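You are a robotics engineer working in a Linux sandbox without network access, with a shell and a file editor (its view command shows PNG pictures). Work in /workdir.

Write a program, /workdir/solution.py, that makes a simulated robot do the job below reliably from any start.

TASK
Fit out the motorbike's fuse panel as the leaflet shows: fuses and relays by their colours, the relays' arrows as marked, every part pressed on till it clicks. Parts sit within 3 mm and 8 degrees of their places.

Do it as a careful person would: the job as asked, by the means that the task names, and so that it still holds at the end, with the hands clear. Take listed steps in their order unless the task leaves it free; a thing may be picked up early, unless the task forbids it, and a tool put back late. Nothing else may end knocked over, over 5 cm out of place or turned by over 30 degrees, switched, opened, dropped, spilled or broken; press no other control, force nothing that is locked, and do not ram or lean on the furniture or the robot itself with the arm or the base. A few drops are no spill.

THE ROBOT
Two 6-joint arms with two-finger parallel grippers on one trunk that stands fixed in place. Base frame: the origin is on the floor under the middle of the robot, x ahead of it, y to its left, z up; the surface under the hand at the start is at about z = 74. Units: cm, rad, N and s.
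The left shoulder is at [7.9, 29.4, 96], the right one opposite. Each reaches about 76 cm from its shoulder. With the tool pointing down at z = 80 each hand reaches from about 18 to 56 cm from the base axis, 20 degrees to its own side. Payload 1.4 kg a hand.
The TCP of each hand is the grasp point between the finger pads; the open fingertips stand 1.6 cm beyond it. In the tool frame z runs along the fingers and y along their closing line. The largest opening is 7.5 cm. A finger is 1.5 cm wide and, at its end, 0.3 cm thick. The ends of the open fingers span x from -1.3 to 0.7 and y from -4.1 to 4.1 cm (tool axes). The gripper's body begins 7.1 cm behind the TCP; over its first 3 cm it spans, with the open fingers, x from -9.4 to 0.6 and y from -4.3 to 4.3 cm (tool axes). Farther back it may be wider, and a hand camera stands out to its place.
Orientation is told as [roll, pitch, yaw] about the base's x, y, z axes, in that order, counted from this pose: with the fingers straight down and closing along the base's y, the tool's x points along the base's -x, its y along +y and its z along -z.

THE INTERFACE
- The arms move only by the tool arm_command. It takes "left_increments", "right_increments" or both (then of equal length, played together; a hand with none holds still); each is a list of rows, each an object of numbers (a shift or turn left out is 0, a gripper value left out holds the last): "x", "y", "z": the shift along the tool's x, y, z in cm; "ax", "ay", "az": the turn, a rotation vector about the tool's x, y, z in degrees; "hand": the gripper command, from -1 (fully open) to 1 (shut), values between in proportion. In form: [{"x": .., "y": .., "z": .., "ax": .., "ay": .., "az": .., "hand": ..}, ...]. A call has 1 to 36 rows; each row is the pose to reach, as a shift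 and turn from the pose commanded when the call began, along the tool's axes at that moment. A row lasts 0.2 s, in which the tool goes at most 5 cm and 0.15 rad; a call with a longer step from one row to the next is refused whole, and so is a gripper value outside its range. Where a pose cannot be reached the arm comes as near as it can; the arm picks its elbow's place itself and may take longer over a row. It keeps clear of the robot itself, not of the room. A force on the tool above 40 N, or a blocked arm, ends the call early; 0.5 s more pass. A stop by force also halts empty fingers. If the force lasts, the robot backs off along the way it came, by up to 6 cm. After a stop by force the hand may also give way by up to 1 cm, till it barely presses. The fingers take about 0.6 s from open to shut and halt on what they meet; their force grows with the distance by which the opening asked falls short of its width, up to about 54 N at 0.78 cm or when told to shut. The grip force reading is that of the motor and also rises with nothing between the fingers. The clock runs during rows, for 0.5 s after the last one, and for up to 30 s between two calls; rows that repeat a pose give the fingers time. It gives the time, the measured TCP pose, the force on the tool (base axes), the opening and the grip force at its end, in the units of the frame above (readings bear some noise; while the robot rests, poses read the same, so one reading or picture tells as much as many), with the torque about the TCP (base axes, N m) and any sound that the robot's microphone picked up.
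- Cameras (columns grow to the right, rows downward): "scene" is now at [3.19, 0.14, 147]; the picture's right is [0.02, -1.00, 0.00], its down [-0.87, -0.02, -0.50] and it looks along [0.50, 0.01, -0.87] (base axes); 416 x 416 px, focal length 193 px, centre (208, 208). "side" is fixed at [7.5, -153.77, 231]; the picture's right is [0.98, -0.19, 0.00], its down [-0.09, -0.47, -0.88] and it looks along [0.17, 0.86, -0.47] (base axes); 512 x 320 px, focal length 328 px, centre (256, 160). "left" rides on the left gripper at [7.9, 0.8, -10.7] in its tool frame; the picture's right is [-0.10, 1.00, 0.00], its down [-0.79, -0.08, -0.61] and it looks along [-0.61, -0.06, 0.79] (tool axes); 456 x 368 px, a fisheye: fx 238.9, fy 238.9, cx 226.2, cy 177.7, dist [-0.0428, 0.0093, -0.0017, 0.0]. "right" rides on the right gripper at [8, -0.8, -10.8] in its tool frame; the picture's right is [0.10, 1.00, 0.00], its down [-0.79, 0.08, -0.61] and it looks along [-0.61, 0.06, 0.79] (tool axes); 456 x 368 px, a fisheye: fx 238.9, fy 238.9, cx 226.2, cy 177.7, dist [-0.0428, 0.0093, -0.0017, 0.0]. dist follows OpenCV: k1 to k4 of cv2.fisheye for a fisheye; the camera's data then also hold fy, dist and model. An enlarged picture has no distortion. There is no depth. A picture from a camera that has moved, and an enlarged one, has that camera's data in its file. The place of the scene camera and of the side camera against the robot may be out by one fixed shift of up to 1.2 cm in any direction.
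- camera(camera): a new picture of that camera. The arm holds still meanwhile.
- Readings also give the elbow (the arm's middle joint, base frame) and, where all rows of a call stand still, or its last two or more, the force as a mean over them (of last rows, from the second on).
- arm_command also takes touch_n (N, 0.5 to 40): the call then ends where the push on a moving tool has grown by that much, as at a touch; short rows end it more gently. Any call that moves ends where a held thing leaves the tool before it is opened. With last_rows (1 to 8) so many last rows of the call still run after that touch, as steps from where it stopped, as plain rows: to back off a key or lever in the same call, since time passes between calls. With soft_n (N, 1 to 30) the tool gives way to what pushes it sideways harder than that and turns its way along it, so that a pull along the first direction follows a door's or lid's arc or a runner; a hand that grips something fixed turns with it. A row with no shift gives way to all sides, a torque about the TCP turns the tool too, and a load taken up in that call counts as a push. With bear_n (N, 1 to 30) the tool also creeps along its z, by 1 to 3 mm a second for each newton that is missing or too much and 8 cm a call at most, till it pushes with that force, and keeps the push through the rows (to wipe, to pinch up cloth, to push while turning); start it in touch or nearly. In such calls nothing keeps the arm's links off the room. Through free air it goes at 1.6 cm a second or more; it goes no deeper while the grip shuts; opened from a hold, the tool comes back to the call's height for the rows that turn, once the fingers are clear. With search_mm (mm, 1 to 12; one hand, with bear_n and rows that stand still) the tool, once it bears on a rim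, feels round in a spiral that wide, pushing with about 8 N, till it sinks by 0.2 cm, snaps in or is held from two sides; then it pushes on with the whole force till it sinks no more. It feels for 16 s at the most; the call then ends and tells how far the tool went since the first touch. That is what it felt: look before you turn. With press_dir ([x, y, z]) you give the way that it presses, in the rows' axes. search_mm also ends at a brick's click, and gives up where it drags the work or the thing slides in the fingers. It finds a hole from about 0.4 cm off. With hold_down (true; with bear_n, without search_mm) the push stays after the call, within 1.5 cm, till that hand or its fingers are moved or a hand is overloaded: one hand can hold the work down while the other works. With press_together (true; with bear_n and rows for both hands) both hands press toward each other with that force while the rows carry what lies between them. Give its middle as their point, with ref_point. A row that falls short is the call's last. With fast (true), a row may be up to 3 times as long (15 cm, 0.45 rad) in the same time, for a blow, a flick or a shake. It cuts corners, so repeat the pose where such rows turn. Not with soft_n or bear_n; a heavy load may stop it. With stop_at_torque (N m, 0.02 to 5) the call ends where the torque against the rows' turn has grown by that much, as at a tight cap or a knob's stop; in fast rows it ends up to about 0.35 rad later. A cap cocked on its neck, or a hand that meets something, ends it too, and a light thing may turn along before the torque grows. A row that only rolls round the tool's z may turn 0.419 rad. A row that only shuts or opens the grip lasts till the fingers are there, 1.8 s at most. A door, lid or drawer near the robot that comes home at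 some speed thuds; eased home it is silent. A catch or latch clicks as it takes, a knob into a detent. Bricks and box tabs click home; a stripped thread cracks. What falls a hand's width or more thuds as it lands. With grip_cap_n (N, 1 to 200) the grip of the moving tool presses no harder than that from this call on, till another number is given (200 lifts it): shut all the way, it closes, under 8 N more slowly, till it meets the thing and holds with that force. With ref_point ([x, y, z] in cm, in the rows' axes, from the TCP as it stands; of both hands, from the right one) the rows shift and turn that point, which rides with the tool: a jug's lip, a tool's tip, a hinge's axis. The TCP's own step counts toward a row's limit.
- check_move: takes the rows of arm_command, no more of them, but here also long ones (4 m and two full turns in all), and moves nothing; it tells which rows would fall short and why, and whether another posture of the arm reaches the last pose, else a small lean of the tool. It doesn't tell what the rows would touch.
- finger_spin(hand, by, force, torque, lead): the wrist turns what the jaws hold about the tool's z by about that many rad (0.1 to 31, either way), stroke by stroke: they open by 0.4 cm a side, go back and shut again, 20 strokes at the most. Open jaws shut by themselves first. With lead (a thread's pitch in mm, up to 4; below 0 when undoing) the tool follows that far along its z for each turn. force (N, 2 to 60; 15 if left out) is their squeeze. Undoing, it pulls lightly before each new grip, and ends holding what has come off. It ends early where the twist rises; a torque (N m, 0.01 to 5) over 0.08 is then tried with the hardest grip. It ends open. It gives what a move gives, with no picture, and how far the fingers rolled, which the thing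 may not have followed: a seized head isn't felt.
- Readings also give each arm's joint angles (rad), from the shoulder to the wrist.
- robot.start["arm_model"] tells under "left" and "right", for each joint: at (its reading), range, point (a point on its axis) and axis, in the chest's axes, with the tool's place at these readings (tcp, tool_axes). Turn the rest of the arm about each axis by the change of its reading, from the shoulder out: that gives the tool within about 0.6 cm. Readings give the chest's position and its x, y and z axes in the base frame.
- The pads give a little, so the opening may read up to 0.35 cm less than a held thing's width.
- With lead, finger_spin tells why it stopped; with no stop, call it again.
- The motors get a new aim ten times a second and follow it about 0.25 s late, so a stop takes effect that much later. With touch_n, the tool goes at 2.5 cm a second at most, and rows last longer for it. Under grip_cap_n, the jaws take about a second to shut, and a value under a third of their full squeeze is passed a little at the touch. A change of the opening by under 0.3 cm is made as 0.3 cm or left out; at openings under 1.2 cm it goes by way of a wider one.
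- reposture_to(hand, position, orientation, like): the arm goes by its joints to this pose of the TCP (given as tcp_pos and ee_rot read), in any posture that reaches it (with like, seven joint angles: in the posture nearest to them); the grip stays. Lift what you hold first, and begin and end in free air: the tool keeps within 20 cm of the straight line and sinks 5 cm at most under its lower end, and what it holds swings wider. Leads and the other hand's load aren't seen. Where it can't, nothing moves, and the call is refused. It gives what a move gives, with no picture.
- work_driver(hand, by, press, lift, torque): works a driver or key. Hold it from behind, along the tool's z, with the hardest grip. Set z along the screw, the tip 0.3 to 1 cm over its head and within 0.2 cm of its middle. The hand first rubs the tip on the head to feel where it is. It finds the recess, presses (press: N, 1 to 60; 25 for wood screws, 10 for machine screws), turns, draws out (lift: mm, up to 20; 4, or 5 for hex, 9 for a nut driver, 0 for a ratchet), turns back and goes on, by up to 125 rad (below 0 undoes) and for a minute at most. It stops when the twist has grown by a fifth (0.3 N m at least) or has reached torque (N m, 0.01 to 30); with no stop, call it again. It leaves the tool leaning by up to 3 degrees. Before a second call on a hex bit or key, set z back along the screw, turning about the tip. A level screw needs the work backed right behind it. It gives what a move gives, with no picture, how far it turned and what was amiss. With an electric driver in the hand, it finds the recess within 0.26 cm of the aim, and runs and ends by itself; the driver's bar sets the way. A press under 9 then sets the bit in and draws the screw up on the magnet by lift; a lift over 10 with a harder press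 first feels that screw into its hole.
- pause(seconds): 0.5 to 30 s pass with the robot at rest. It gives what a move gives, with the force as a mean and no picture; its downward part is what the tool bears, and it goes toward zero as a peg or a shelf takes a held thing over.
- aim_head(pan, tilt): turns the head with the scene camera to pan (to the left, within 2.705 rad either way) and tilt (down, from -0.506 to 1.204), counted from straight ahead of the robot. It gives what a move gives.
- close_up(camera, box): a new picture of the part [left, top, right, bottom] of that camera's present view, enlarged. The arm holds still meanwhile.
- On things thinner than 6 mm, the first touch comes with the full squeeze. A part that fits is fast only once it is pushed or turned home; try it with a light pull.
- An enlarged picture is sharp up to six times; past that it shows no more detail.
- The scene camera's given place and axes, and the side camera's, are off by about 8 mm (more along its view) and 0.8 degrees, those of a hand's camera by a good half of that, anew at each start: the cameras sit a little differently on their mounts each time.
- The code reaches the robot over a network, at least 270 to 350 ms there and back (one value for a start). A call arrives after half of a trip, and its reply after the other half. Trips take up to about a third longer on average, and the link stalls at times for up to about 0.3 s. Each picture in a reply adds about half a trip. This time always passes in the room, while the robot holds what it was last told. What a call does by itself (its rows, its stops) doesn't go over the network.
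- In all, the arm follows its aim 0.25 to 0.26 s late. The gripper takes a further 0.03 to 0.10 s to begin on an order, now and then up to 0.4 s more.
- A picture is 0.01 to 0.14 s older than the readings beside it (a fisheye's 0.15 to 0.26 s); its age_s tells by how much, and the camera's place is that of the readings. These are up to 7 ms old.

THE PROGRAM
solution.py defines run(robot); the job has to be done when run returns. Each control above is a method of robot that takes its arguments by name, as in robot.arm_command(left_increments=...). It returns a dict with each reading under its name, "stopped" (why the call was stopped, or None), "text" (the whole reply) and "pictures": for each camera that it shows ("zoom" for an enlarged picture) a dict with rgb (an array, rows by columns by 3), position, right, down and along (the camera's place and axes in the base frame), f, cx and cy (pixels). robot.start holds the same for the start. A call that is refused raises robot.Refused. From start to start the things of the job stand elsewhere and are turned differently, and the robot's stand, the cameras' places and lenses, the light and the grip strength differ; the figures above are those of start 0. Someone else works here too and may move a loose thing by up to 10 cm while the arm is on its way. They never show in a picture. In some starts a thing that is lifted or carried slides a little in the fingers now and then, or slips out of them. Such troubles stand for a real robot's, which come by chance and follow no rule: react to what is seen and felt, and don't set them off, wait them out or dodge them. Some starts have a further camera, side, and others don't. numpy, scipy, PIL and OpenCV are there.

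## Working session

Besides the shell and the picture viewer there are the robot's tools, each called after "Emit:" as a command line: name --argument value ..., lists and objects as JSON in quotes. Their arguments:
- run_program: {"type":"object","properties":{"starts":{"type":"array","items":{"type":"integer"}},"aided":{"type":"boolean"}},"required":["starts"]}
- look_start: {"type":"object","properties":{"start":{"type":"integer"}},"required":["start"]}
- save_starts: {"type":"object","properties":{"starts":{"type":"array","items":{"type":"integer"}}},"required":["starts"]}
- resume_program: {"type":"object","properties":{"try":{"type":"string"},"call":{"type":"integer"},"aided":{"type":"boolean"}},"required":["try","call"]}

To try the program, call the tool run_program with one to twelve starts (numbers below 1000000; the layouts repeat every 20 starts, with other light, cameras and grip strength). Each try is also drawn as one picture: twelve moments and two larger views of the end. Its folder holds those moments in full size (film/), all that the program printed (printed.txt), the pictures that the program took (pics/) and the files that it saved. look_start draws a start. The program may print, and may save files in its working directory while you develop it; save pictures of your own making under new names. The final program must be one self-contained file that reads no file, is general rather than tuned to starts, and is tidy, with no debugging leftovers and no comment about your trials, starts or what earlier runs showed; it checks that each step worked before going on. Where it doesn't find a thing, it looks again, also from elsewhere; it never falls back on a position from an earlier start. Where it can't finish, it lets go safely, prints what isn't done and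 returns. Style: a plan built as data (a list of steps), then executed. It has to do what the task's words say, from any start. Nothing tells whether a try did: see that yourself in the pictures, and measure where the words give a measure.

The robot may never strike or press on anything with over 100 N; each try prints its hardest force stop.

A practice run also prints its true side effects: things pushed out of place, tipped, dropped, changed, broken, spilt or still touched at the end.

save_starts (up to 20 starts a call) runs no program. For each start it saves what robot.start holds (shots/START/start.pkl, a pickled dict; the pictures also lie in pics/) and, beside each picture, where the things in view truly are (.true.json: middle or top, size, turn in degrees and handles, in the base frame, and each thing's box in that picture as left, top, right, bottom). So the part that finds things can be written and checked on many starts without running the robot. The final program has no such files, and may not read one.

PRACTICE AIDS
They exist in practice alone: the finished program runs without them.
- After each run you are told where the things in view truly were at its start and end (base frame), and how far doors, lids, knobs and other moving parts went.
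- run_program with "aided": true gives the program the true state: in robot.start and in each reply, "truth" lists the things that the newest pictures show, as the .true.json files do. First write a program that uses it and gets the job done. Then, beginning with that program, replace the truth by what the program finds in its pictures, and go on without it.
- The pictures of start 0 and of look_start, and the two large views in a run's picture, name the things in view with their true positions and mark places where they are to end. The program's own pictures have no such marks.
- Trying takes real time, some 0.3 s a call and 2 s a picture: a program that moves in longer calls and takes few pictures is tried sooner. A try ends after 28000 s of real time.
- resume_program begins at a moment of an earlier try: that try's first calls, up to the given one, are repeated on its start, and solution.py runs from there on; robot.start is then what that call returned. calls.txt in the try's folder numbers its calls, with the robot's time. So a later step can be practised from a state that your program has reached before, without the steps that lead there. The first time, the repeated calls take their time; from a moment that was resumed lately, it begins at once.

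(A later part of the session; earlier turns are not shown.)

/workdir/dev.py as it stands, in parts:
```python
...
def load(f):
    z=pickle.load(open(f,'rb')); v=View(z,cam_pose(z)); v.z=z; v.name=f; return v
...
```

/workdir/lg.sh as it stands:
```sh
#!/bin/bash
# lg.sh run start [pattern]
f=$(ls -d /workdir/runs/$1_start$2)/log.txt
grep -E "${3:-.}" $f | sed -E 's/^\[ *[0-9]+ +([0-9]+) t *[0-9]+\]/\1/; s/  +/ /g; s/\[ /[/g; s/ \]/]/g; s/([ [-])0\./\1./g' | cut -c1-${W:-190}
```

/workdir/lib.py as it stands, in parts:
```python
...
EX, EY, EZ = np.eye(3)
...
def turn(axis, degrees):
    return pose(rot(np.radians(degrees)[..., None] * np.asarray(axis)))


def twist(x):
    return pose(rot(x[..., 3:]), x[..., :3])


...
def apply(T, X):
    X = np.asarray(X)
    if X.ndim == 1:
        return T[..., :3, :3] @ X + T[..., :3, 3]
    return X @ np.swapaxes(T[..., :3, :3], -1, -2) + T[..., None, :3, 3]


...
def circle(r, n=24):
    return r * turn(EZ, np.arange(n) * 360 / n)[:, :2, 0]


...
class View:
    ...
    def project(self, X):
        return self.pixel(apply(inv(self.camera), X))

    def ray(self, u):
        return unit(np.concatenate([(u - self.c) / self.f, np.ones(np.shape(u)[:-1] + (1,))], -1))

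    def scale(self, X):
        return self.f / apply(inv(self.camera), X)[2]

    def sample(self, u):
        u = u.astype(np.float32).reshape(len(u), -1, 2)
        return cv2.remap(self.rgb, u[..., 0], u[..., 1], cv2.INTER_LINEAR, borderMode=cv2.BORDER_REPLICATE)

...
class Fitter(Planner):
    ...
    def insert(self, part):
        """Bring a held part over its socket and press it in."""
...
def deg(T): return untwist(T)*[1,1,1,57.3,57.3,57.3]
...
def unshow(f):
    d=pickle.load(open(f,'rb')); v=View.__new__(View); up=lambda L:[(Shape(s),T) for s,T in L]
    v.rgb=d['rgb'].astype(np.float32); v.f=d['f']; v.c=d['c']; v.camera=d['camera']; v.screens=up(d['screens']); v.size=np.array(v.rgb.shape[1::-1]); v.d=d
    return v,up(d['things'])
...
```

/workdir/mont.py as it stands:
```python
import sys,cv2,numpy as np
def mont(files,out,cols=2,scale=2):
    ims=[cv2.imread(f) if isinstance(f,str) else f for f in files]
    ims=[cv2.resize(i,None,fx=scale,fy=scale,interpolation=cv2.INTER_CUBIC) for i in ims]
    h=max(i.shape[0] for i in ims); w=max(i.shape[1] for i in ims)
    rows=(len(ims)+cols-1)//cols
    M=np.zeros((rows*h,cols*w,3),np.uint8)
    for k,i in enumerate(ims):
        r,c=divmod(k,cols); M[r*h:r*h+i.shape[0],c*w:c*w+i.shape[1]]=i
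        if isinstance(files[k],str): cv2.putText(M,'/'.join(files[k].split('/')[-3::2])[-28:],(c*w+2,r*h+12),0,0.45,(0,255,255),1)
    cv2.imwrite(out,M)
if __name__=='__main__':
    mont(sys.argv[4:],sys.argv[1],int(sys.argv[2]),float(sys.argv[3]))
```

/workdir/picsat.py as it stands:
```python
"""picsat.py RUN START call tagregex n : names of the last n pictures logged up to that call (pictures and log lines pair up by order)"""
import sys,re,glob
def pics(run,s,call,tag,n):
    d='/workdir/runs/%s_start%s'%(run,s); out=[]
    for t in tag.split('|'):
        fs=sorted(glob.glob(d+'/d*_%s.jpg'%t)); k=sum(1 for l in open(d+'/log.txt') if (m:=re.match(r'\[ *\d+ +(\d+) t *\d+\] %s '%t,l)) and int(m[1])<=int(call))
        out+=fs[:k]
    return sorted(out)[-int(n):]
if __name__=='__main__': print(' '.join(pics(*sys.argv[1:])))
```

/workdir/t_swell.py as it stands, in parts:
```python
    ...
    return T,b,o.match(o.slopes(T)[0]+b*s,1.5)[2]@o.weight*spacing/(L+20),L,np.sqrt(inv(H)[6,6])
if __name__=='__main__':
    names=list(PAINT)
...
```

View /workdir/runs/051_start116/film.png

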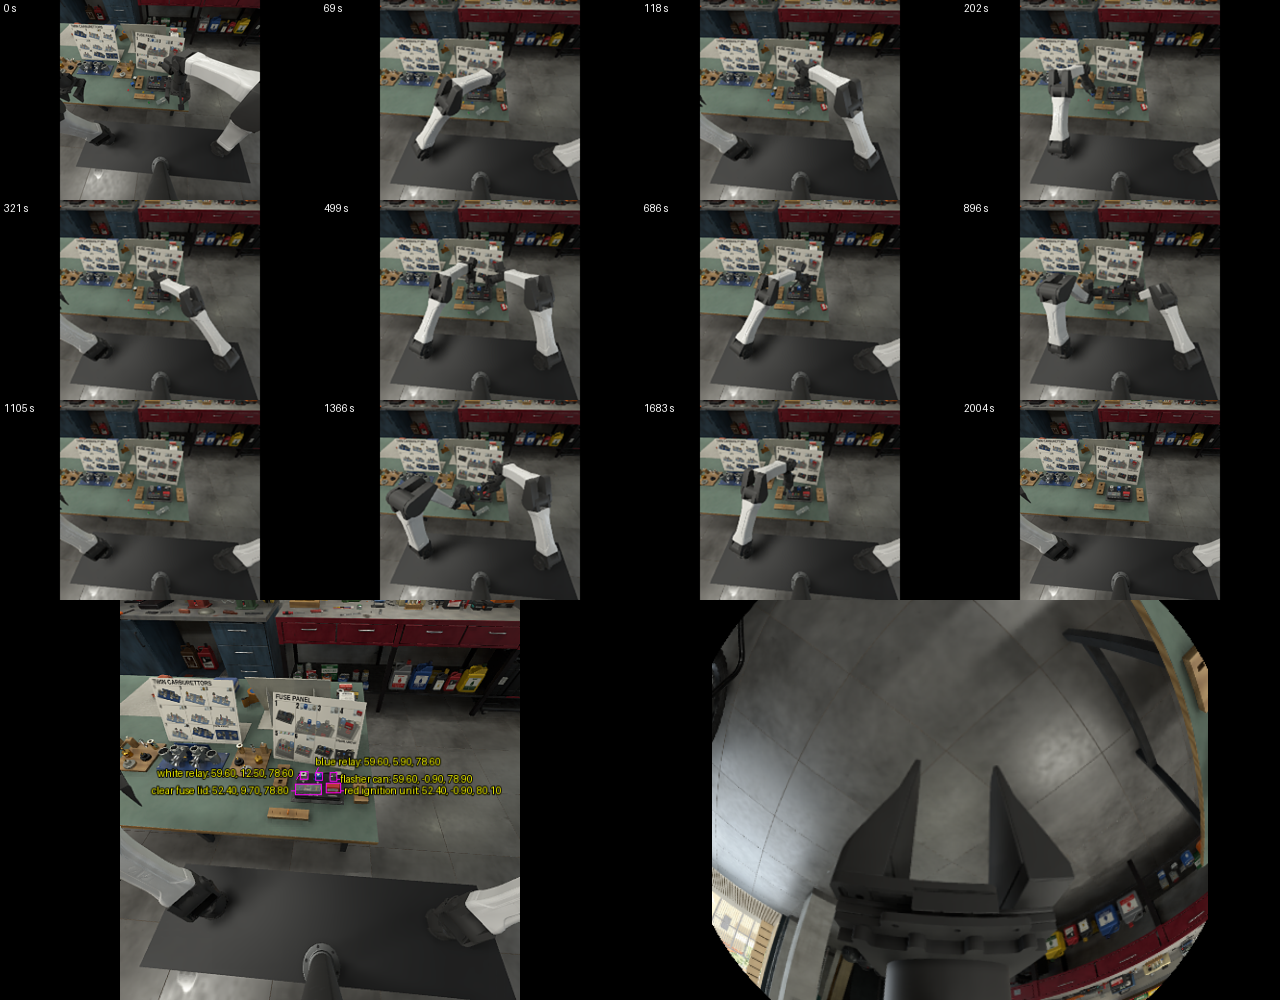

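```bash
cd /workdir && W=230 ./lg.sh 051 116 | grep -v "sight\|fingers" | awk '$1>=935 && $1<=1090' | awk '!/out of reach/ || (++n<=3) || /STOP/' | cut -c1-260 | head -110
```

```text
937 socket left .68 2538 [-.03 .13 .13] [.26 -.19 .12]
937 check blue fuse .77 311 [-.01 . .05 -.57 -.76 -.41] True
937 SEATED blue fuse
937 checkpoint blue fuse
937 ===== fit the lid
940 leaflet 83.45 [15.3 . . . . -7.6] 4.0
943 identify lid .66 [-.04 -.04 1.]
944 stand fuse stand .81 [-.07 -.09 -. . -. .04]
947 identify lid .67 [-.01 .02 1.]
947 confirm lid [.63 .63] [-17.16 -3.99 1.35] [-. .01 1.]
947 chain lid 1.28 [('left', [.0, -.1, -1.0], [-1.0, .0, .0], [-.0, -.7, .5])] []
951 look lid .64 1734 1.0 [-17.22 -4.04 1.34] [.08 -.01 -. -.94 -.09 -.12]
953 look lid .65 1833 1.0 [-17.29 -4.07 1.29] [.06 -.02 -.05 -.28 .5 .12]
960 settled [.02 -.09 .06 -.01 .12 .1] [1.5 -1.2 -1.2]
961 shut left 3.42 3.45 [.9 -.6 -.3]
963 track lid .58 1428 [.06 -.01 .1 -.24 -.24 -.21]
966 track lid .55 1392 [-. -.12 .1 -4.32 -.14 -.04]
967 socket left .72 1086 [.02 .25 -.1] [.12 -.93 .03]
967 track lid .62 983 [.01 -.08 .08 -1.22 -.29 .15]
967 gauge [.15 -.42 3.09] False
967 TROUBLE the lid has slid in the left hand 
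969 track lid .59 1415 [.01 -.08 .01 -1.65 -.29 -.2]
969 chain lid 5.77 [('left', [.0, .1, -1.0], [-1.0, .0, .0], [-.1, -.5, .1]), ('right', [.0, .0, 1.0], [-1.0, .0, .0], [-.0, -2.7, 2.2]), ('left', [.0, .0, -1.0], [-1.0, .0, .0], [-.0, -.2, .7])] [1.2, 1.2]
972 slid? .41 .53 1420 1474
972 track lid .53 1474 [.01 -.35 -.43 7.04 .32 -.25]
975 tips .67 449 [. -.02 -.28 -.15 .39 1.49]
976 track lid .82 571 [-.05 .11 -.05 -.01 .29 1.13]
978 tips .64 491 [.02 .04 -.01 .59 .57 .57]
979 track lid .79 566 [-.01 .01 -.05 -.33 .16 .68]
982 tips .64 687 [-. .04 -.02 .04 .15 .14]
983 track lid .83 563 [-.05 -.03 -.04 -1.44 .23 .37]
990 settled [-.01 -.07 -.03 .09 -.09 .14] [-2. .3 1.7]
991 shut right 3.45 3.45 [-.2 -.2 .5]
994 track lid .89 391 [-.01 .03 -.03 .13 .12 .13]
995 chain lid inf [] []
995 chain lid inf [] []
995 TROUBLE there is no room to lay the lid down 
996 track lid .81 388 [-.01 .01 .03 .54 .06 .11]
996 chain lid 2.92 [('right', [.0, .0, 1.0], [-1.0, .0, .0], [.0, -2.8, 2.3]), ('left', [.0, .0, -1.0], [1.0, .0, .0], [.0, .2, 1.6])] [1.2]
998 track lid .76 423 [-.01 -.06 -.03 -.47 -.01 .03]
1001 tips .73 213 [.16 -.13 .08 -.59 -.17 .05]
1002 track lid .66 1618 [-.06 .22 -.31 .5 .43 -.16]
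1004 tips .67 71 [. -.01 -.12 .1 .02 .11]
1005 track lid .63 1721 [.02 -.01 .06 .21 .34 -.4]
1007 tips .65 236 [.04 . -.03 -.01 .54 -.27]
1008 track lid .62 1803 [-.02 .05 -.01 .58 .19 .3]
1016 settled [.04 .01 -.04 -.39 -.28 .01] [-1.1 -.3 1.2]
1017 shut left 3.42 3.45 [-.4 -.4 .1]
1020 track lid .53 1479 [-.05 -.01 .1 . .67 -.1]
1025 slid? .45 .51 1324 1364
1025 track lid .45 1324 [-.02 -.02 .11 2.73 .4 .45]
1026 socket left .72 1184 [-.03 .22 -.1] [.26 -1.03 -.03]
1026 slid? .46 .53 886 939
1026 track lid .53 939 [-.05 .42 -.02 8.62 -.23 -.18]
1026 gauge [-.02 -.49 2.7] False
1029 socket left .68 1458 [-.15 .14 -.23] [.47 -.82 -.27]
1029 slid? .48 .57 783 721
1029 track lid .57 721 [-.01 1.18 .8 15.1 -.02 .17]
1029 gauge [.15 -1.08 2.21] False
1030 TEXT arm_command left hand out of reach, approached as far as the arm can: row 4 (row 4: joint 4, 6 at its end (1 is at the shoulder); short by .2 cm and .07 rad)
1033 TEXT arm_command left hand out of reach, approached as far as the arm can: row 1 (row 1: joint 4, 6 at its end (1 is at the shoulder); short by .3 cm and .052 rad)
1035 socket left .66 1461 [-.32 .42 -.21] [.26 -1.18 -.4]
1035 slid? .48 .63 539 516
1035 track lid .63 516 [.09 -. -.03 4.33 -.19 .32]
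1035 gauge [.1 -.33 .99] False
1036 TEXT arm_command left hand out of reach, approached as far as the arm can: row 2 (row 2: joint 4, 6 at its end (1 is at the shoulder); short by .5 cm and .07 rad)
1041 socket left .62 1256 [-.4 .17 -.14] [-.5 -1.92 .54]
1041 track lid .61 489 [.05 .06 -.02 .89 -.66 .07]
1041 gauge [.07 .29 .84] False
1047 socket left .62 1254 [-.34 .2 -.] [-1.39 -.05 .66]
1047 track lid .61 466 [.03 -.03 -.02 .64 -.57 .13]
1047 gauge [-.13 .36 .67] False
1052 checkpoint hover lid
1052 press [-1.76 -4.44 -1.79] [-.47 .76 .48] .73 [6.68 -6.47 12.63] 3.4
1053 press [-1.76 -4.44 -1.79] [-.49 .76 .46] .74 [7.58 -5.68 14.23] 3.4
1054 press [-1.76 -4.65 -1.78] [-.51 .8 .47] .75 [7.77 -6.89 14.03] 3.4
1055 press [-1.7 -4.34 -1.74] [-.51 .83 .42] .73 [2.09 -2.85 15.51] 3.4
1056 press [-1.59 -4.29 -1.71] [-.51 .86 .38] .71 [2.27 -4.05 16.51] 3.4
1057 press [-1.59 -4.44 -1.79] [-.52 .89 .37] .74 [6.95 -6.39 18.43] 3.4
1058 press [-1.59 -4.44 -1.79] [-.54 .91 .33] .71 [3.46 -4.27 19.01] 3.4
1059 press [-1.47 -4.39 -1.77] [-.53 .94 .3] .73 [7.43 -5.9 21.33] 3.4
1060 press [-1.47 -4.39 -1.66] [-.54 .96 .29] .75 [7.71 -7.8 22.93] 3.4
1061 press [-1.25 -4.13 -1.76] [-.53 1. .25] .73 [4.32 -6.08 23.91] 3.4
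1062 press [-1.25 -4.18 -1.79] [-.58 1.02 .14] .64 [7.69 -8.21 24.93] 3.4
1063 press [-1.02 -3.78 -1.64] [-.62 1.08 -.03] .44 [3.03 -3.67 23.71] 3.4
1064 press [-1.13 -3.78 -1.63] [-.65 1.12 -.13] .38 [6.49 -8.4 25.32] 3.4
1065 press [-.96 -3.83 -1.67] [-.66 1.18 -.21] .3 [7.09 -8.3 25.33] 3.4
1066 press [-.96 -3.58 -1.65] [-.7 1.22 -.32] .2 [3.1 -5.98 26.01] 3.4
1067 press [-.96 -3.48 -1.59] [-.71 1.25 -.36] .2 [1.59 -5.57 28.1] 3.4
1068 press [-.85 -3.33 -1.52] [-.72 1.26 -.41] .21 [2.18 -5.38 30.8] 3.4
1069 press [-.9 -3.48 -1.48] [-.75 1.3 -.42] .23 [9.13 -11.43 32.33] 3.4
1070 press [-.68 -3.13 -1.53] [-.77 1.34 -.48] .18 [.96 -5.88 32.79] 3.4
1071 press [-.68 -3.38 -1.55] [-.81 1.37 -.49] .24 [9.81 -10.05 36.34] 3.4
1073 STOPPED stopped in row 21 (left hand): the force on the tool passed its limit at 54 N (the readings are from after the stop); the commanded pose is now the measured one
1073 TROUBLE the left arm was stopped: stopped in row 21 (left hand): the force on the tool passed its limit at 54 N (the readings are from after the stop); the commanded pose is now the measured one 
1075 track lid .58 961 [-.05 -.15 .01 -.24 .93 -.96]
1078 track lid .56 1003 [-.01 -.27 -.06 -2.12 .41 -.34]
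1079 socket left .61 1433 [-.08 -.12 .14] [.04 -.01 -.29]
1079 track lid .59 626 [. -.11 -.04 -.34 .21 -.09]
1079 gauge [-.02 -.21 2.19] False
1084 socket left .63 1334 [-.11 -.11 .09] [.07 -.22 -.06]
1084 track lid .65 606 [-.01 -.02 -. -.05 .24 -.21]
1084 gauge [-.02 -.02 1.19] False
1087 checkpoint hover lid
1087 press [.1 .07 -.01] [.01 .03 .97] .97 [4.1 -1.13 -1.08] 3.45
1088 press [.21 .07 -.01] [-.03 .06 .83] .83 [3.3 -.72 -.08] 3.45
1089 press [.21 .07 -.01] [-.05 .05 .77] .8 [3.38 -1.03 1.62] 3.45
1090 press [.38 .06 .05] [-.02 .02 .67] .71 [-2.9 1.92 2.19] 3.45
```

```bash
cd /workdir && W=200 ./lg.sh 051 128 | grep -v "sight\|fingers\|press \[" | awk '$1>=945' | head -70
```

```text
945 look lid .6 1786 1.0 [-17.43 -16.33 1.38] [.05 -.3 .05 -.1 -.28 .02]
951 look lid .58 1851 1.0 [-17.49 -16.38 1.45] [.02 .05 .06 -.75 -.49 -.12]
959 settled [.06 -.01 .08 -.01 .03 .] [.5 -2.1 -.3]
960 shut left 3.42 3.45 [. .4 .1]
962 track lid .61 1444 [.1 -.07 .04 -.1 -1.17 -.95]
966 slid? .39 .58 1528 1590
966 track lid .58 1590 [-.04 -.09 .13 -4.85 -1.84 .38]
967 socket left .72 1116 [.04 .11 .02] [-.12 -.62 -.11]
967 track lid .6 1106 [-.01 -.02 .03 .05 -.42 .07]
967 gauge [-.08 -.28 2.7] False
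967 TROUBLE the lid has slid in the left hand 
969 track lid .55 1587 [.02 -.01 .09 .56 -.82 -.22]
969 chain lid 4.79 [('left', [-.1, .0, -1.0], [-1.0, .0, .1], [-.0, -.6, .1]), ('right', [.0, .0, 1.0], [-1.0, .0, .0], [-.0, -2.3, 2.5]), ('left', [.0, -.1, -1.0], [-1.0, .0, .0], [-.0, -.7, .5])] [1
971 track lid .56 1571 [.02 -.03 .02 -.39 -.78 .19]
974 tips .7 488 [-.03 -.02 .16 1.32 .82 .18]
975 track lid .84 510 [-.07 .23 -.21 -.05 -.17 .47]
977 tips .65 508 [-. -.03 . .38 -.3 .4]
978 track lid .81 610 [-.03 .04 -.03 -.26 .18 .3]
981 tips .59 645 [.03 -.01 -.11 -.06 -.01 -.02]
982 track lid .83 539 [.01 -.02 -.06 1.09 -.3 .13]
988 settled [.03 .08 .07 .03 .39 -.11] [3.3 1. -.5]
989 shut right 3.61 3.45 [3.1 2.3 .]
992 track lid .8 440 [-.05 .09 .1 1.37 .55 .34]
993 chain lid inf [] []
993 chain lid inf [] []
993 TROUBLE there is no room to lay the lid down 
994 track lid .78 438 [-.01 .01 .05 .88 -.15 .1]
994 chain lid inf [] []
994 chain lid inf [] []
994 TROUBLE there is no room to lay the lid down 
995 track lid .78 437 [-.01 . .04 .5 -.18 .11]
995 chain lid 2.66 [('right', [.0, .1, 1.0], [-1.0, .0, .0], [.0, -2.2, 2.4]), ('left', [.0, .0, -1.0], [-1.0, .0, .0], [-.0, -.2, .7])] [1.2]
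997 track lid .74 442 [. -.02 -.04 -.34 -.28 -.04]
1000 tips .73 429 [-.19 -.31 .09 -.28 .01 .69]
1001 track lid .65 1573 [-.04 -.03 -.09 .94 2.68 -.99]
1003 tips .73 475 [-.05 .01 .08 -.15 .08 .03]
1004 track lid .65 1701 [-.06 .01 -.03 -.04 1.75 -.09]
1007 tips .76 551 [-.02 .01 .1 -.13 .09 .14]
1008 track lid .58 1700 [-.01 .02 -.09 -.23 1.03 -.17]
1016 settled [. -.06 -. -.24 -.08 .15] [3.1 2.4 .3]
1017 shut left 3.45 3.45 [.9 -.3 .2]
1020 track lid .67 1402 [-.02 -.01 -.05 .05 -.26 -.11]
1024 track lid .55 1433 [.03 -.11 .13 -4.22 -.13 -.06]
1025 socket left .71 1283 [-.03 .05 -.13] [.06 -.67 -.19]
1025 track lid .54 999 [.01 .03 .05 .55 -.89 -.33]
1025 gauge [-.04 -.02 2.55] False
1031 socket left .71 1155 [-.02 .19 -.01] [.27 -.91 -.23]
1031 track lid .52 866 [.01 -.04 .01 -.54 -.29 -.07]
1031 gauge [.01 -.19 1.11] False
1036 checkpoint hover lid
1044 TEXT arm_command heard: snap
1046 eased [.16 .07 -.25 .61 1.13 .14] [-2.79 .8 -1.61] snap
1050 socket left .77 1423 [-.02 .12 -.05] [.17 -.75 -.26]
1050 check lid .76 1034 [-.01 -.13 .3 -.48 .4 .15] True
1050 SEATED lid
1050 checkpoint lid
1051 END
```

```bash
cd /workdir && ls runs/051_start116/film; python3 picsat.py 051 116 1103 "survey|socket|track|check" 44 | tr ' ' '\n' | sed 's/.*\///' | tr '\n' ' '; sed -n '1025,1103p' runs/051_start116/calls.txt | awk '{printf "%s:%s ",$1,$2}'; W=400 ./lg.sh 051 116 | awk '$1>=1029 && $1<=1075' | grep "TEXT" | cut -c1-200 | sed 's/left hand out of reach, approached as far as the arm can//' | awk 'NR%4==1'
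```

```text
00_0s.png
01_69s.png
02_118s.png
03_202s.png
04_321s.png
05_499s.png
06_686s.png
07_896s.png
08_1105s.png
09_1366s.png
10_1683s.png
11_2004s.png
d275_track.jpg d276_socket.jpg d277_track.jpg d278_socket.jpg d279_track.jpg d280_socket.jpg d281_track.jpg d282_socket.jpg d283_check.jpg d290_track.jpg d291_track.jpg d292_socket.jpg d293_track.jpg d294_track.jpg d295_track.jpg d297_track.jpg d299_track.jpg d301_track.jpg d302_track.jpg d303_track.jpg d304_track.jpg d306_track.jpg d308_track.jpg d310_track.jpg d311_track.jpg d312_track.jpg d313_socket.jpg d314_track.jpg d315_socket.jpg d316_track.jpg d317_socket.jpg d318_track.jpg d319_socket.jpg d320_track.jpg d321_socket.jpg d322_track.jpg d323_track.jpg d324_track.jpg d325_socket.jpg d326_track.jpg d327_socket.jpg d328_track.jpg d329_socket.jpg d330_check.jpg 1025:1896.3 1026:1897.0 1027:1899.1 1028:1900.4 1029:1900.7 1030:1902.8 1031:1904.1 1032:1905.3 1033:1906.3 1034:1907.6 1035:1907.9 1036:1910.0 1037:1911.2 1038:1912.4 1039:1913.5 1040:1914.8 1041:1915.1 1042:1916.4 1043:1917.4 1044:1918.5 1045:1919.5 1046:1920.6 1047:1920.9 1048:1922.4 1049:1923.6 1050:1924.8 1051:1926.0 1052:1927.2 1053:1928.3 1054:1929.4 1055:1930.4 1056:1931.5 1057:1932.5 1058:1933.5 1059:1934.6 1060:1935.6 1061:1936.7 1062:1937.7 1063:1938.8 1064:1939.8 1065:1940.9 1066:1941.9 1067:1943.0 1068:1944.2 1069:1945.4 1070:1946.4 1071:1947.7 1072:1952.3 1073:1957.3 1074:1959.3 1075:1959.6 1076:1966.7 1077:1968.1 1078:1968.5 1079:1969.0 1080:1970.5 1081:1971.7 1082:1973.0 1083:1974.2 1084:1974.5 1085:1976.0 1086:1977.3 1087:1978.5 1088:1979.7 1089:1981.0 1090:1982.2 1091:1983.5 1092:1984.8 1093:1986.0 1094:1987.2 1095:1988.5 1096:1989.7 1097:1991.5 1098:1992.7 1099:1994.0 1100:1996.4 1101:1997.7 1102:1998.0 1103:2003.8 1030 TEXT arm_command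 : row 4 (row 4: joint 4, 6 at its end (1 is at the shoulder); short by .2 cm and .07 rad)
1038 TEXT arm_command : row 2 (row 2: joint 4, 6 at its end (1 is at the shoulder); short by .5 cm and .07 rad)
1043 TEXT arm_command : row 1 (row 1: joint 4, 6 at its end (1 is at the shoulder); short by .5 cm and .07 rad)
1048 TEXT arm_command : row 2 (row 2: joint 4, 6 at its end (1 is at the shoulder); short by .5 cm and .07 rad)
1052 TEXT arm_command : row 2 (row 2: joint 4, 6 at its end (1 is at the shoulder); short by .6 cm and .087 rad)
1056 TEXT arm_command : row 1 (row 1: joint 4, 6 at its end (1 is at the shoulder); short by .3 cm and .035 rad)
1060 TEXT arm_command : row 1 (row 1: joint 4, 6 at its end (1 is at the shoulder); short by .5 cm and .035 rad)
1064 TEXT arm_command : row 1 (row 1: joint 4, 6 at its end (1 is at the shoulder); short by .3 cm and .035 rad)
1070 TEXT arm_command : row 1 (row 1: joint 4, 6 at its end (1 is at the shoulder); short by .6 cm and .035 rad)
```

```bash
cd /workdir/runs/051_start116 && python3 ../../mont.py /tmp/m.png 4 0.75 d291_track.jpg d295_track.jpg d312_track.jpg d314_track.jpg d316_track.jpg d318_track.jpg d322_track.jpg d323_track.jpg; python3 - <<'E'
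import cv2,numpy as np
a=[cv2.resize(cv2.imread(f)[60:260,60:290],None,fx=2.6,fy=2.6,interpolation=cv2.INTER_CUBIC) for f in ('film/08_1105s.png','film/11_2004s.png')]
cv2.imwrite('/tmp/m2.png',np.hstack(a))
E
```

```text
(no output)
```

View /tmp/m.png

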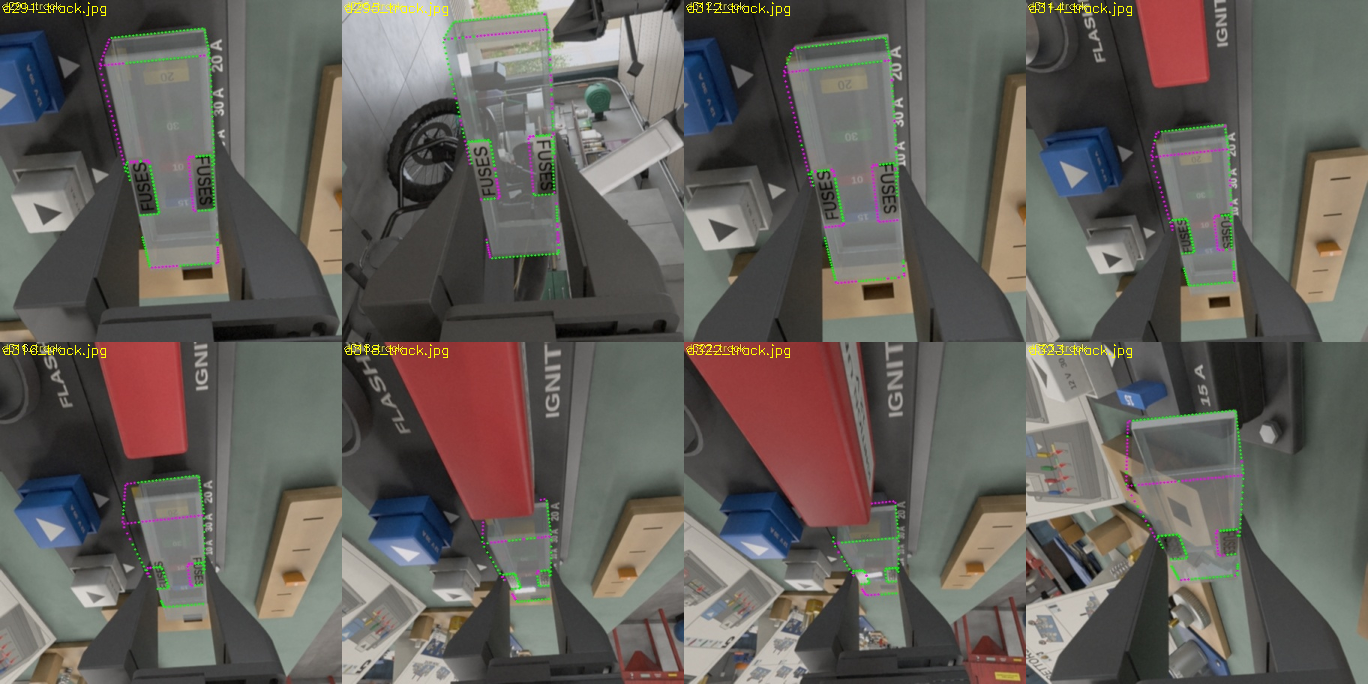

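View /tmp/m2.png

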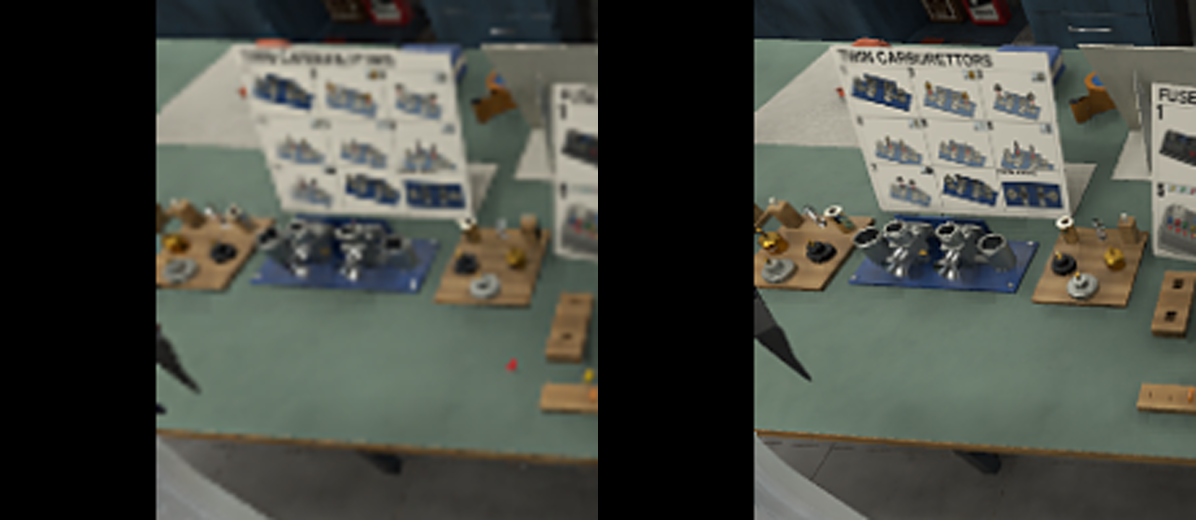

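```bash
cd /workdir && cat > t_lid.py <<'E'
import sys
from lib import *
def common(files,run,half=0.5,n=420):
    out=[]; C0=None
    for f in files:
        v,th=unshow('/workdir/runs/%s/%s_track.pkl'%(run,f))
        if C0 is None: v0=v; c0=v.project(apply(th[0][1],th[0][0].middle))
        C0=1
        g=np.mgrid[:n,:n][::-1].transpose(1,2,0).astype(float)
        u0=(g-n/2)*v0.size[0]/n*1.0+v0.size/2
        X=apply(v0.camera,(v0.ray(u0.reshape(-1,2))*15))
        u=v.project(X).reshape(n,n,2)
        im=(255*(np.clip(v.sample(u),0,255)/255)**.7).astype(np.uint8)[...,::-1].copy()
        cv2.putText(im,f,(3,14),0,.5,(0,255,255),1)
        print(f,deg(th[0][1]@turn(EX,180)), np.round(th[0][1][:3,1],2))
        out.append(im[:,100:320])
    return np.hstack(out)
if __name__=='__main__':
    cv2.imwrite('/tmp/m.png',np.vstack([cv2.resize(common(a.split(','),sys.argv[1]),None,fx=1.2,fy=1.2) for a in sys.argv[2:]]))
E
python3 t_lid.py 051_start116 d290,d291,d293,d294,d295 d311,d312,d314,d316,d318
```

```text
d290 [ -0.62  -0.08   1.86   2.8   -2.43 -89.79] [-1.   -0.   -0.06]
d291 [ -0.42  -0.04   1.68  -0.54   1.17 -89.71] [-1.   -0.01  0.02]
d293 [ -0.37  -0.06   1.63  -1.19   2.31 -89.94] [-1.   -0.    0.04]
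d294 [ -0.31  -0.06   1.64  -2.26   3.84 -89.56] [-1.   -0.01  0.07]
d295 [  0.02  -0.09   2.09   2.95  -2.06 -89.41] [-1.   -0.01 -0.06]
d311 [-0.16 -0.06  3.1  -0.85 -1.9  90.12] [1.   0.   0.03]
d312 [-0.19 -0.08  3.    1.73 -0.05 89.53] [ 1.   -0.01 -0.02]
d314 [ 0.21 -0.14  3.07  8.13  6.95 89.84] [ 0.99  0.   -0.17]
d316 [ 1.3  -0.12  1.99 20.03 18.71 88.39] [ 0.91  0.   -0.42]
d318 [ 1.3  -0.01  2.03 23.22 22.26 87.46] [ 0.87 -0.   -0.49]
```

View /tmp/m.png

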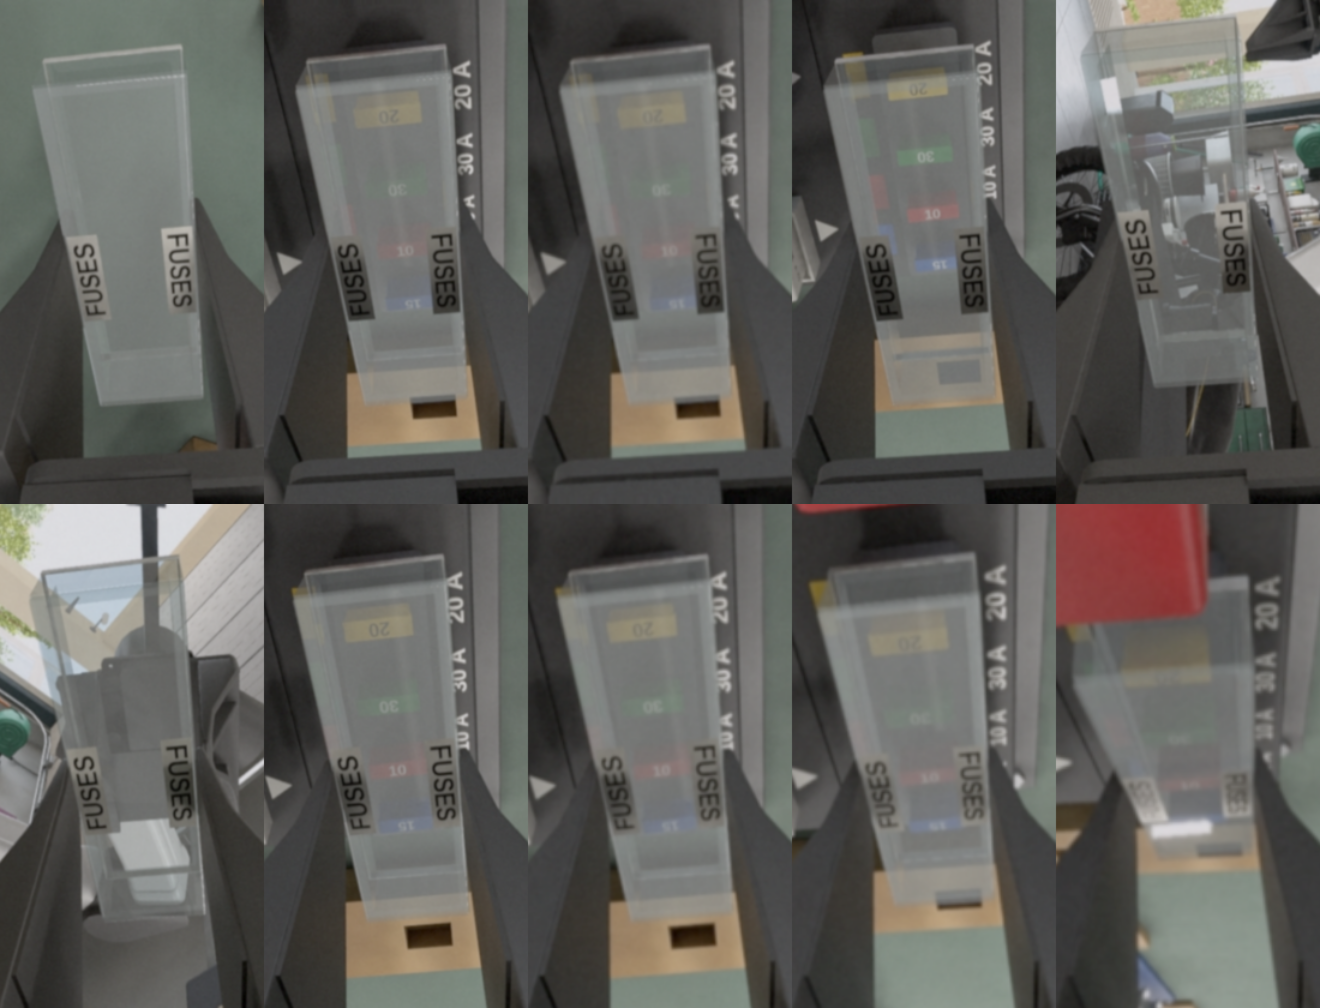

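```bash
cd /workdir && cat > /tmp/a.py <<'E'
import sys; sys.path.insert(0,'/workdir')
from lib import *
ims=[]
for f in ('051_start116/d290','051_start116/d291','051_start116/d312'):
    v,th=unshow('/workdir/runs/%s_track.pkl'%f)
    s=2.6
    im=(255*np.clip((v.rgb[...,::-1]-20)/170,0,1)).astype(np.uint8); im=cv2.resize(im,None,fx=s,fy=s,interpolation=cv2.INTER_CUBIC)
    sh,T=th[0]
    for p in sh.points:
        u=v.project(apply(T,p)); cv2.circle(im,tuple(int(round(((a+.5)*s-.5)*8)) for a in u),20,(0,0,255),-1,cv2.LINE_AA,3)
    ims.append(im[60:1060,310:820])
cv2.imwrite('/tmp/m.png',np.hstack(ims))
E
python3 /tmp/a.py; python3 - <<'E'
import json,glob
for f in sorted(glob.glob('/workdir/shots/*/pics/*scene.true.json'))[:6]:
    d=json.load(open(f)); d=d if isinstance(d,list) else d.get('things',d)
    for t in d:
        if 'clear' in str(t): print(t)
E
```

```text
{'name': 'clear fuse lid', 'centre': [34.6, -19.5, 75.2], 'size': [10.9, 3.5, 2.4], 'yaw': 49.0, 'tilt': 0, 'foot_top_z': [74.0, 76.4], 'box': [243, 213, 271, 237]}
{'name': 'clear fuse lid', 'centre': [22.6, 8.9, 75.2], 'size': [10.9, 3.5, 2.4], 'yaw': -73.0, 'tilt': 0, 'foot_top_z': [74.0, 76.4], 'box': [197, 228, 221, 238]}
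{'name': 'clear fuse lid', 'centre': [36.5, -16.0, 75.2], 'size': [10.9, 3.5, 2.4], 'yaw': -18.0, 'tilt': 0, 'foot_top_z': [74.0, 76.4], 'box': [250, 195, 268, 225]}
{'name': 'clear fuse lid', 'centre': [32.6, -3.5, 75.2], 'size': [10.9, 3.5, 2.4], 'yaw': 92.0, 'tilt': 0, 'foot_top_z': [74.0, 76.4], 'box': [210, 234, 234, 245]}
{'name': 'clear fuse lid', 'centre': [34.1, -13.8, 75.2], 'size': [10.9, 3.5, 2.4], 'yaw': -177.0, 'tilt': 0, 'foot_top_z': [74.0, 76.4], 'box': [254, 223, 266, 254]}
{'name': 'clear fuse lid', 'centre': [35.8, -4.3, 75.2], 'size': [10.9, 3.5, 2.4], 'yaw': -78.0, 'tilt': 0, 'foot_top_z': [74.0, 76.4], 'box': [225, 228, 246, 238]}
```

View /tmp/m.png

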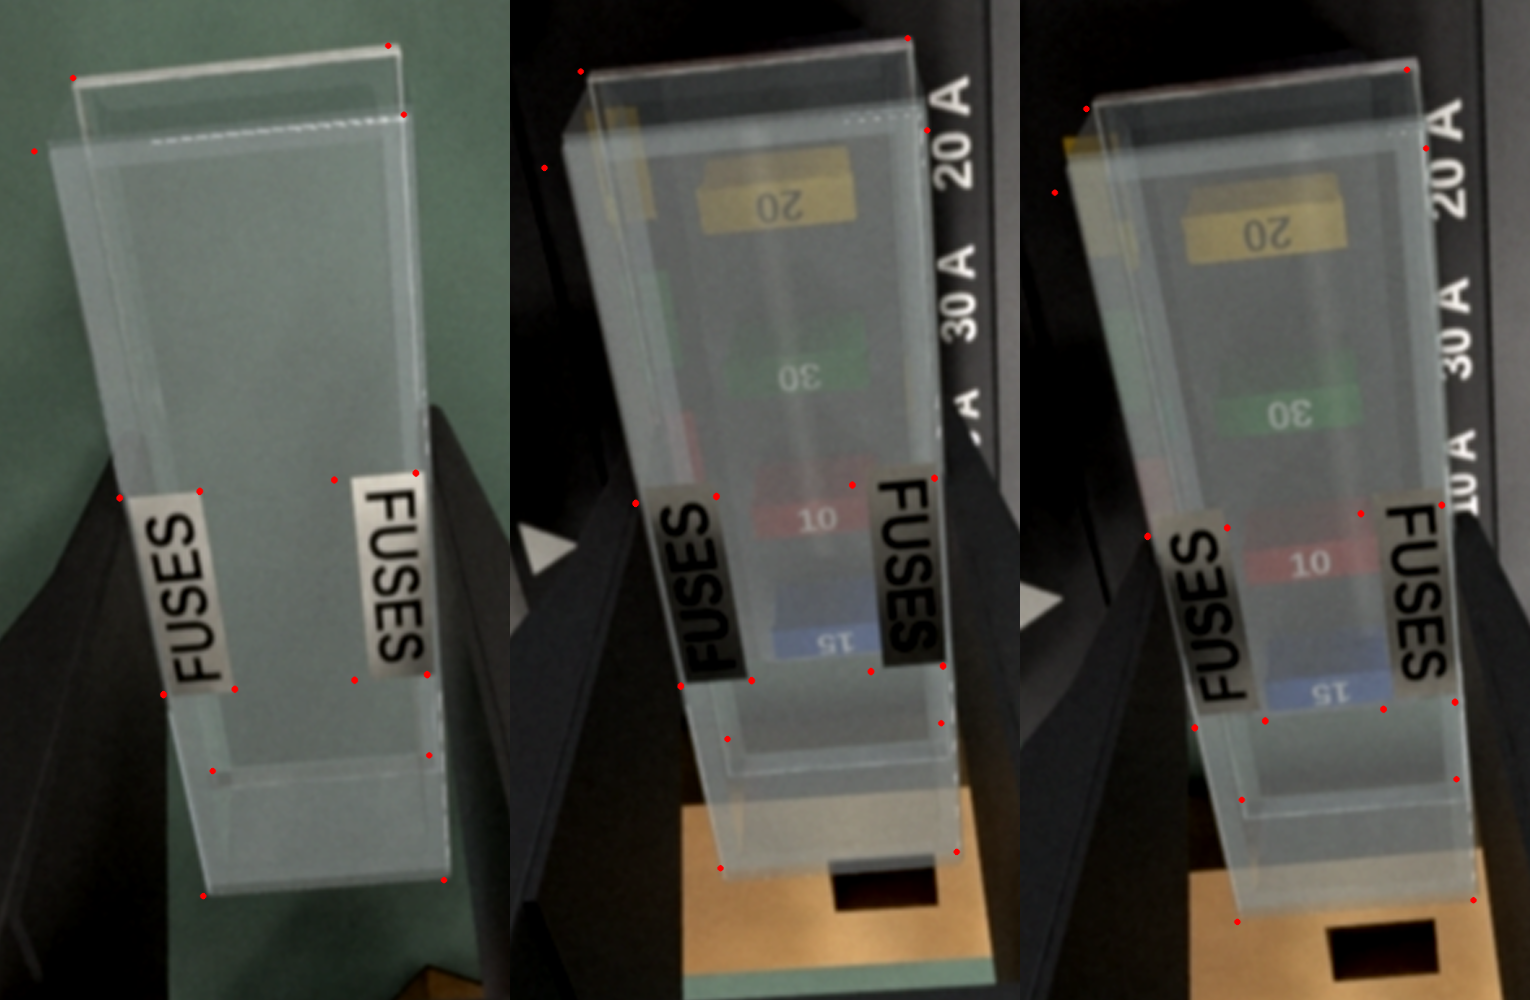

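```bash
cd /workdir && cat > /tmp/a.py <<'E'
import sys; sys.path.insert(0,'/workdir')
from lib import *
v,th=unshow('/workdir/runs/051_start116/d290_track.pkl'); sh,T0=th[0]
U=np.array([(73,79),(400,46),(49,146),(411,113),(209,893),(449,876),(215,787),(129,498),(197,491),(235,688),(171,694),(351,478),(422,472),(434,673),(370,678)],float)
U=(U+(310,60)+.5)/2.6-.5
def pts(w,h,a,b,l,s=1):
    L=5.45
    return np.array([(-w,L,0),(w,L,0),(-w,L,h),(w,L,h),(-w,-L,h),(w,-L,h),(-w,-L,0),(-b,l,h),(-a,l,h),(-a,-l,h),(-b,-l,h),(a,l,h),(b,l,h),(b,-l,h),(a,-l,h)])*(s,s,1)
d0=np.array([1.725,2.4,.75,1.65,1.5])
s=min((1,-1),key=lambda s:norm(v.project(apply(T0,pts(*d0,s)))-U))
r=least_squares(lambda x:(v.project(apply(T0@twist(x[:6]),pts(*x[6:],s)))-U).ravel(),np.r_[np.zeros(6),d0])
print(s,r.x[6:],deg(twist(r.x[:6])),np.abs(r.fun).max(),r.fun.std()); T=T0@twist(r.x[:6]); print(T0,T, apply(T,(0,0,1.2)))
r=least_squares(lambda x:(v.project(apply(T0@twist(x[:6]),pts(1.74,2.4,*x[6:],s)))-U).ravel(),np.r_[np.zeros(6),d0[2:]])
print(s,r.x[6:],deg(twist(r.x[:6])),np.abs(r.fun).max(),r.fun.std()); T=T0@twist(r.x[:6]); print(T, apply(T,(0,0,1.2)))
print(v.screens[0][0].points[:4], v.scale(apply(T,(0,0,2.4))))
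E
python3 /tmp/a.py; grep -h "fingers" runs/051_start116/log.txt; cat runs/0{45,47,51}_start*/log.txt | grep "shut" | grep " 3.45 \[" | awk '{print $(NF-4)}' | sort | uniq -c | head -20
```

```text
-1 [1.68 1.98 0.84 1.62 1.5 ] [-0.09 -0.14  0.56 -1.04 -0.44 -0.23] 1.4945176625739123 0.5965403074505551
[[ 0.   -1.    0.06 -0.62]
 [-1.   -0.    0.   -0.08]
 [-0.   -0.06 -1.    1.86]
 [ 0.    0.    0.    1.  ]] [[ 0.01 -1.    0.04 -0.45]
 [-1.   -0.01  0.01  0.02]
 [-0.01 -0.04 -1.    1.31]
 [ 0.    0.    0.    1.  ]] [-0.4   0.03  0.11]
-1 [0.85 1.64 1.48] [-0.05  0.06 -0.05  0.85 -0.95 -0.08] 4.295953225338678 1.2790375782779484
[[ 0.01 -1.    0.07 -0.68]
 [-1.   -0.    0.02 -0.03]
 [-0.02 -0.07 -1.    1.9 ]
 [ 0.    0.    0.    1.  ]] [-0.59 -0.    0.71]
[[-0.68  1.71  1.59]
 [ 0.53  1.71  1.59]
 [ 0.53  2.01  1.59]
 [-0.68  2.01  1.59]] 32.58755691304305
[ 170  12 t  44] fingers left 0.83 [-1.31 -0.26  0.55  0.3   0.42 -0.18]
[ 172  14 t  46] fingers left 0.8 [-1.35 -0.27  0.6   0.31  0.33 -0.29]
[ 224  42 t 105] fingers right 0.81 [-0.24 -0.03  0.45  0.14  0.73 -0.18]
[ 226  44 t 107] fingers right 0.77 [-0.26 -0.03  0.49  0.11  0.76 -0.19]
     10 3.42
      6 3.43
      4 3.44
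     21 3.45
      2 3.46
      1 3.48
      1 [
```

```bash
cd /workdir && cat > /tmp/a.py <<'E'
import sys,glob; sys.path.insert(0,'/workdir')
from lib import *
import pickle
L=[]
for f in sorted(glob.glob('/workdir/runs/05[1]_start*/d*.pkl')+glob.glob('/workdir/runs/04[57]_start*/d*.pkl')):
    tag=f.split('_')[-1][:-4]
    if tag not in('examine','confirm','look','track','check') or int(f.split('/d')[-1][:3])<150: continue
    d=pickle.load(open(f,'rb'))
    s=d['things'][0][0]
    if abs(np.abs(s[0][0]).max()-5.45)<.01: L.append(f)
pickle.dump(L,open('/tmp/lidviews.pkl','wb')); print(len(L))
import collections; print(collections.Counter(f.split('_')[-1] for f in L))
ims=[]
for f in [f for f in L if '051_start116' in f and ('examine' in f or 'confirm' in f)]+['/workdir/runs/051_start116/d301_track.pkl']+[f for f in L if '051_start99' in f and ('examine' in f or 'confirm' in f or 'check' in f)]:
    v,th=unshow(f); s=1.3
    im=(255*np.clip((v.rgb[...,::-1]-20)/170,0,1)).astype(np.uint8); im=cv2.resize(im,None,fx=s,fy=s,interpolation=cv2.INTER_CUBIC)
    sh,T=th[0]
    for p in sh.points:
        u=v.project(apply(T,p)); cv2.circle(im,tuple(int(round(((a+.5)*s-.5)*8)) for a in u),12,(0,0,255),-1,cv2.LINE_AA,3)
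    ims.append(im); print(f)
cv2.imwrite('/tmp/m.png',np.vstack([np.hstack(ims[:3]),np.hstack(ims[3:6])]))
E
python3 /tmp/a.py; cat t_fdim.py | head -40
```

```text
405
Counter({'track.pkl': 229, 'look.pkl': 70, 'check.pkl': 36, 'examine.pkl': 35, 'confirm.pkl': 35})
/workdir/runs/051_start116/d285_examine.pkl
/workdir/runs/051_start116/d287_confirm.pkl
/workdir/runs/051_start116/d301_track.pkl
/workdir/runs/051_start99/d250_examine.pkl
/workdir/runs/051_start99/d252_confirm.pkl
/workdir/runs/051_start99/d264_check.pkl
from t_swell import *
from multiprocessing import Pool
o=pickle.load(open('/tmp/swell_track.pkl','rb'))
edge=[r for r in o if r[4]>.66 and abs(r[9][1])<.3 and r[6]>550]
face=[r for r in o if r[4]>.6 and abs(r[9][1])>.3 and r[6]>550]
rng=np.random.default_rng(0)
sel=[edge[i] for i in rng.choice(len(edge),36,replace=False)]+[face[i] for i in rng.choice(len(face),20,replace=False)]
V=[]
for r in sel:
    v,th=unshow(r[0]); sh,T=th[0]
    V.append((v,r[1],fit7(v,sh,T,spread(.5,4,shift(sh.middle)),25)[0]))
def shape(c,p):
    w1,w2,l1,l2,h1,h2,r1,r2,bt=p
    def bl(x):
        w=.26;length=.65
        outline = [(-w, 0), (-w, 0.13 - length), (0.13 - w, -length), (w - 0.13, -length), (w, 0.13 - length), (w, 0)]
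        return prism(outline, -bt/2, bt/2, 'metal', (x,0,0), 'xzy', weight=0.7)
    return Shape([box((0,0,h1/2),(l1,w1,h1),c,radius=r1),box((0,0,(h1+h2)/2),(l2,w2,h2-h1),c,radius=r2),bl(-.467),bl(.467)])
def ev(p):
    S={c:shape(c,p) for c in('red','green','blue','yellow')}
    s=[Fit(v,S[c],T,spread(.4,3,shift(S[c].middle)),10).score for v,c,T in V]
    return np.mean(s[:36]),np.mean(s[36:])
if __name__=='__main__':
    p=np.array([.5,.54,1.85,1.91,1.08,1.25,.04,.03,.08])
    with Pool(2) as P:
        g=[(a,b) for a in(.5,.53,.56) for b in(.54,.57,.6,.62)]
        R=P.map(ev,[np.r_[a,b,p[2:]] for a,b in g])
        for x,r in zip(g,R): print(x,np.array(r).round(3).tolist(),flush=True)
        p[:2]=g[int(np.argmax([sum(r) for r in R]))]; best=max(sum(r) for r in R)
        for rnd in range(2):
          for k,st in enumerate((.012,.012,.025,.02,.04,.025,.025,.02,.02)):
            c=[p+s*st*np.eye(9)[k] for s in(-1,1)]
            R=P.map(ev,c); j=int(np.argmax([sum(r) for r in R]))
            print(k,np.array(R).round(3).tolist(),flush=True)
            if sum(R[j])>best+.002: best,p=sum(R[j]),c[j]; print('   ',p.round(3).tolist(),best)
```

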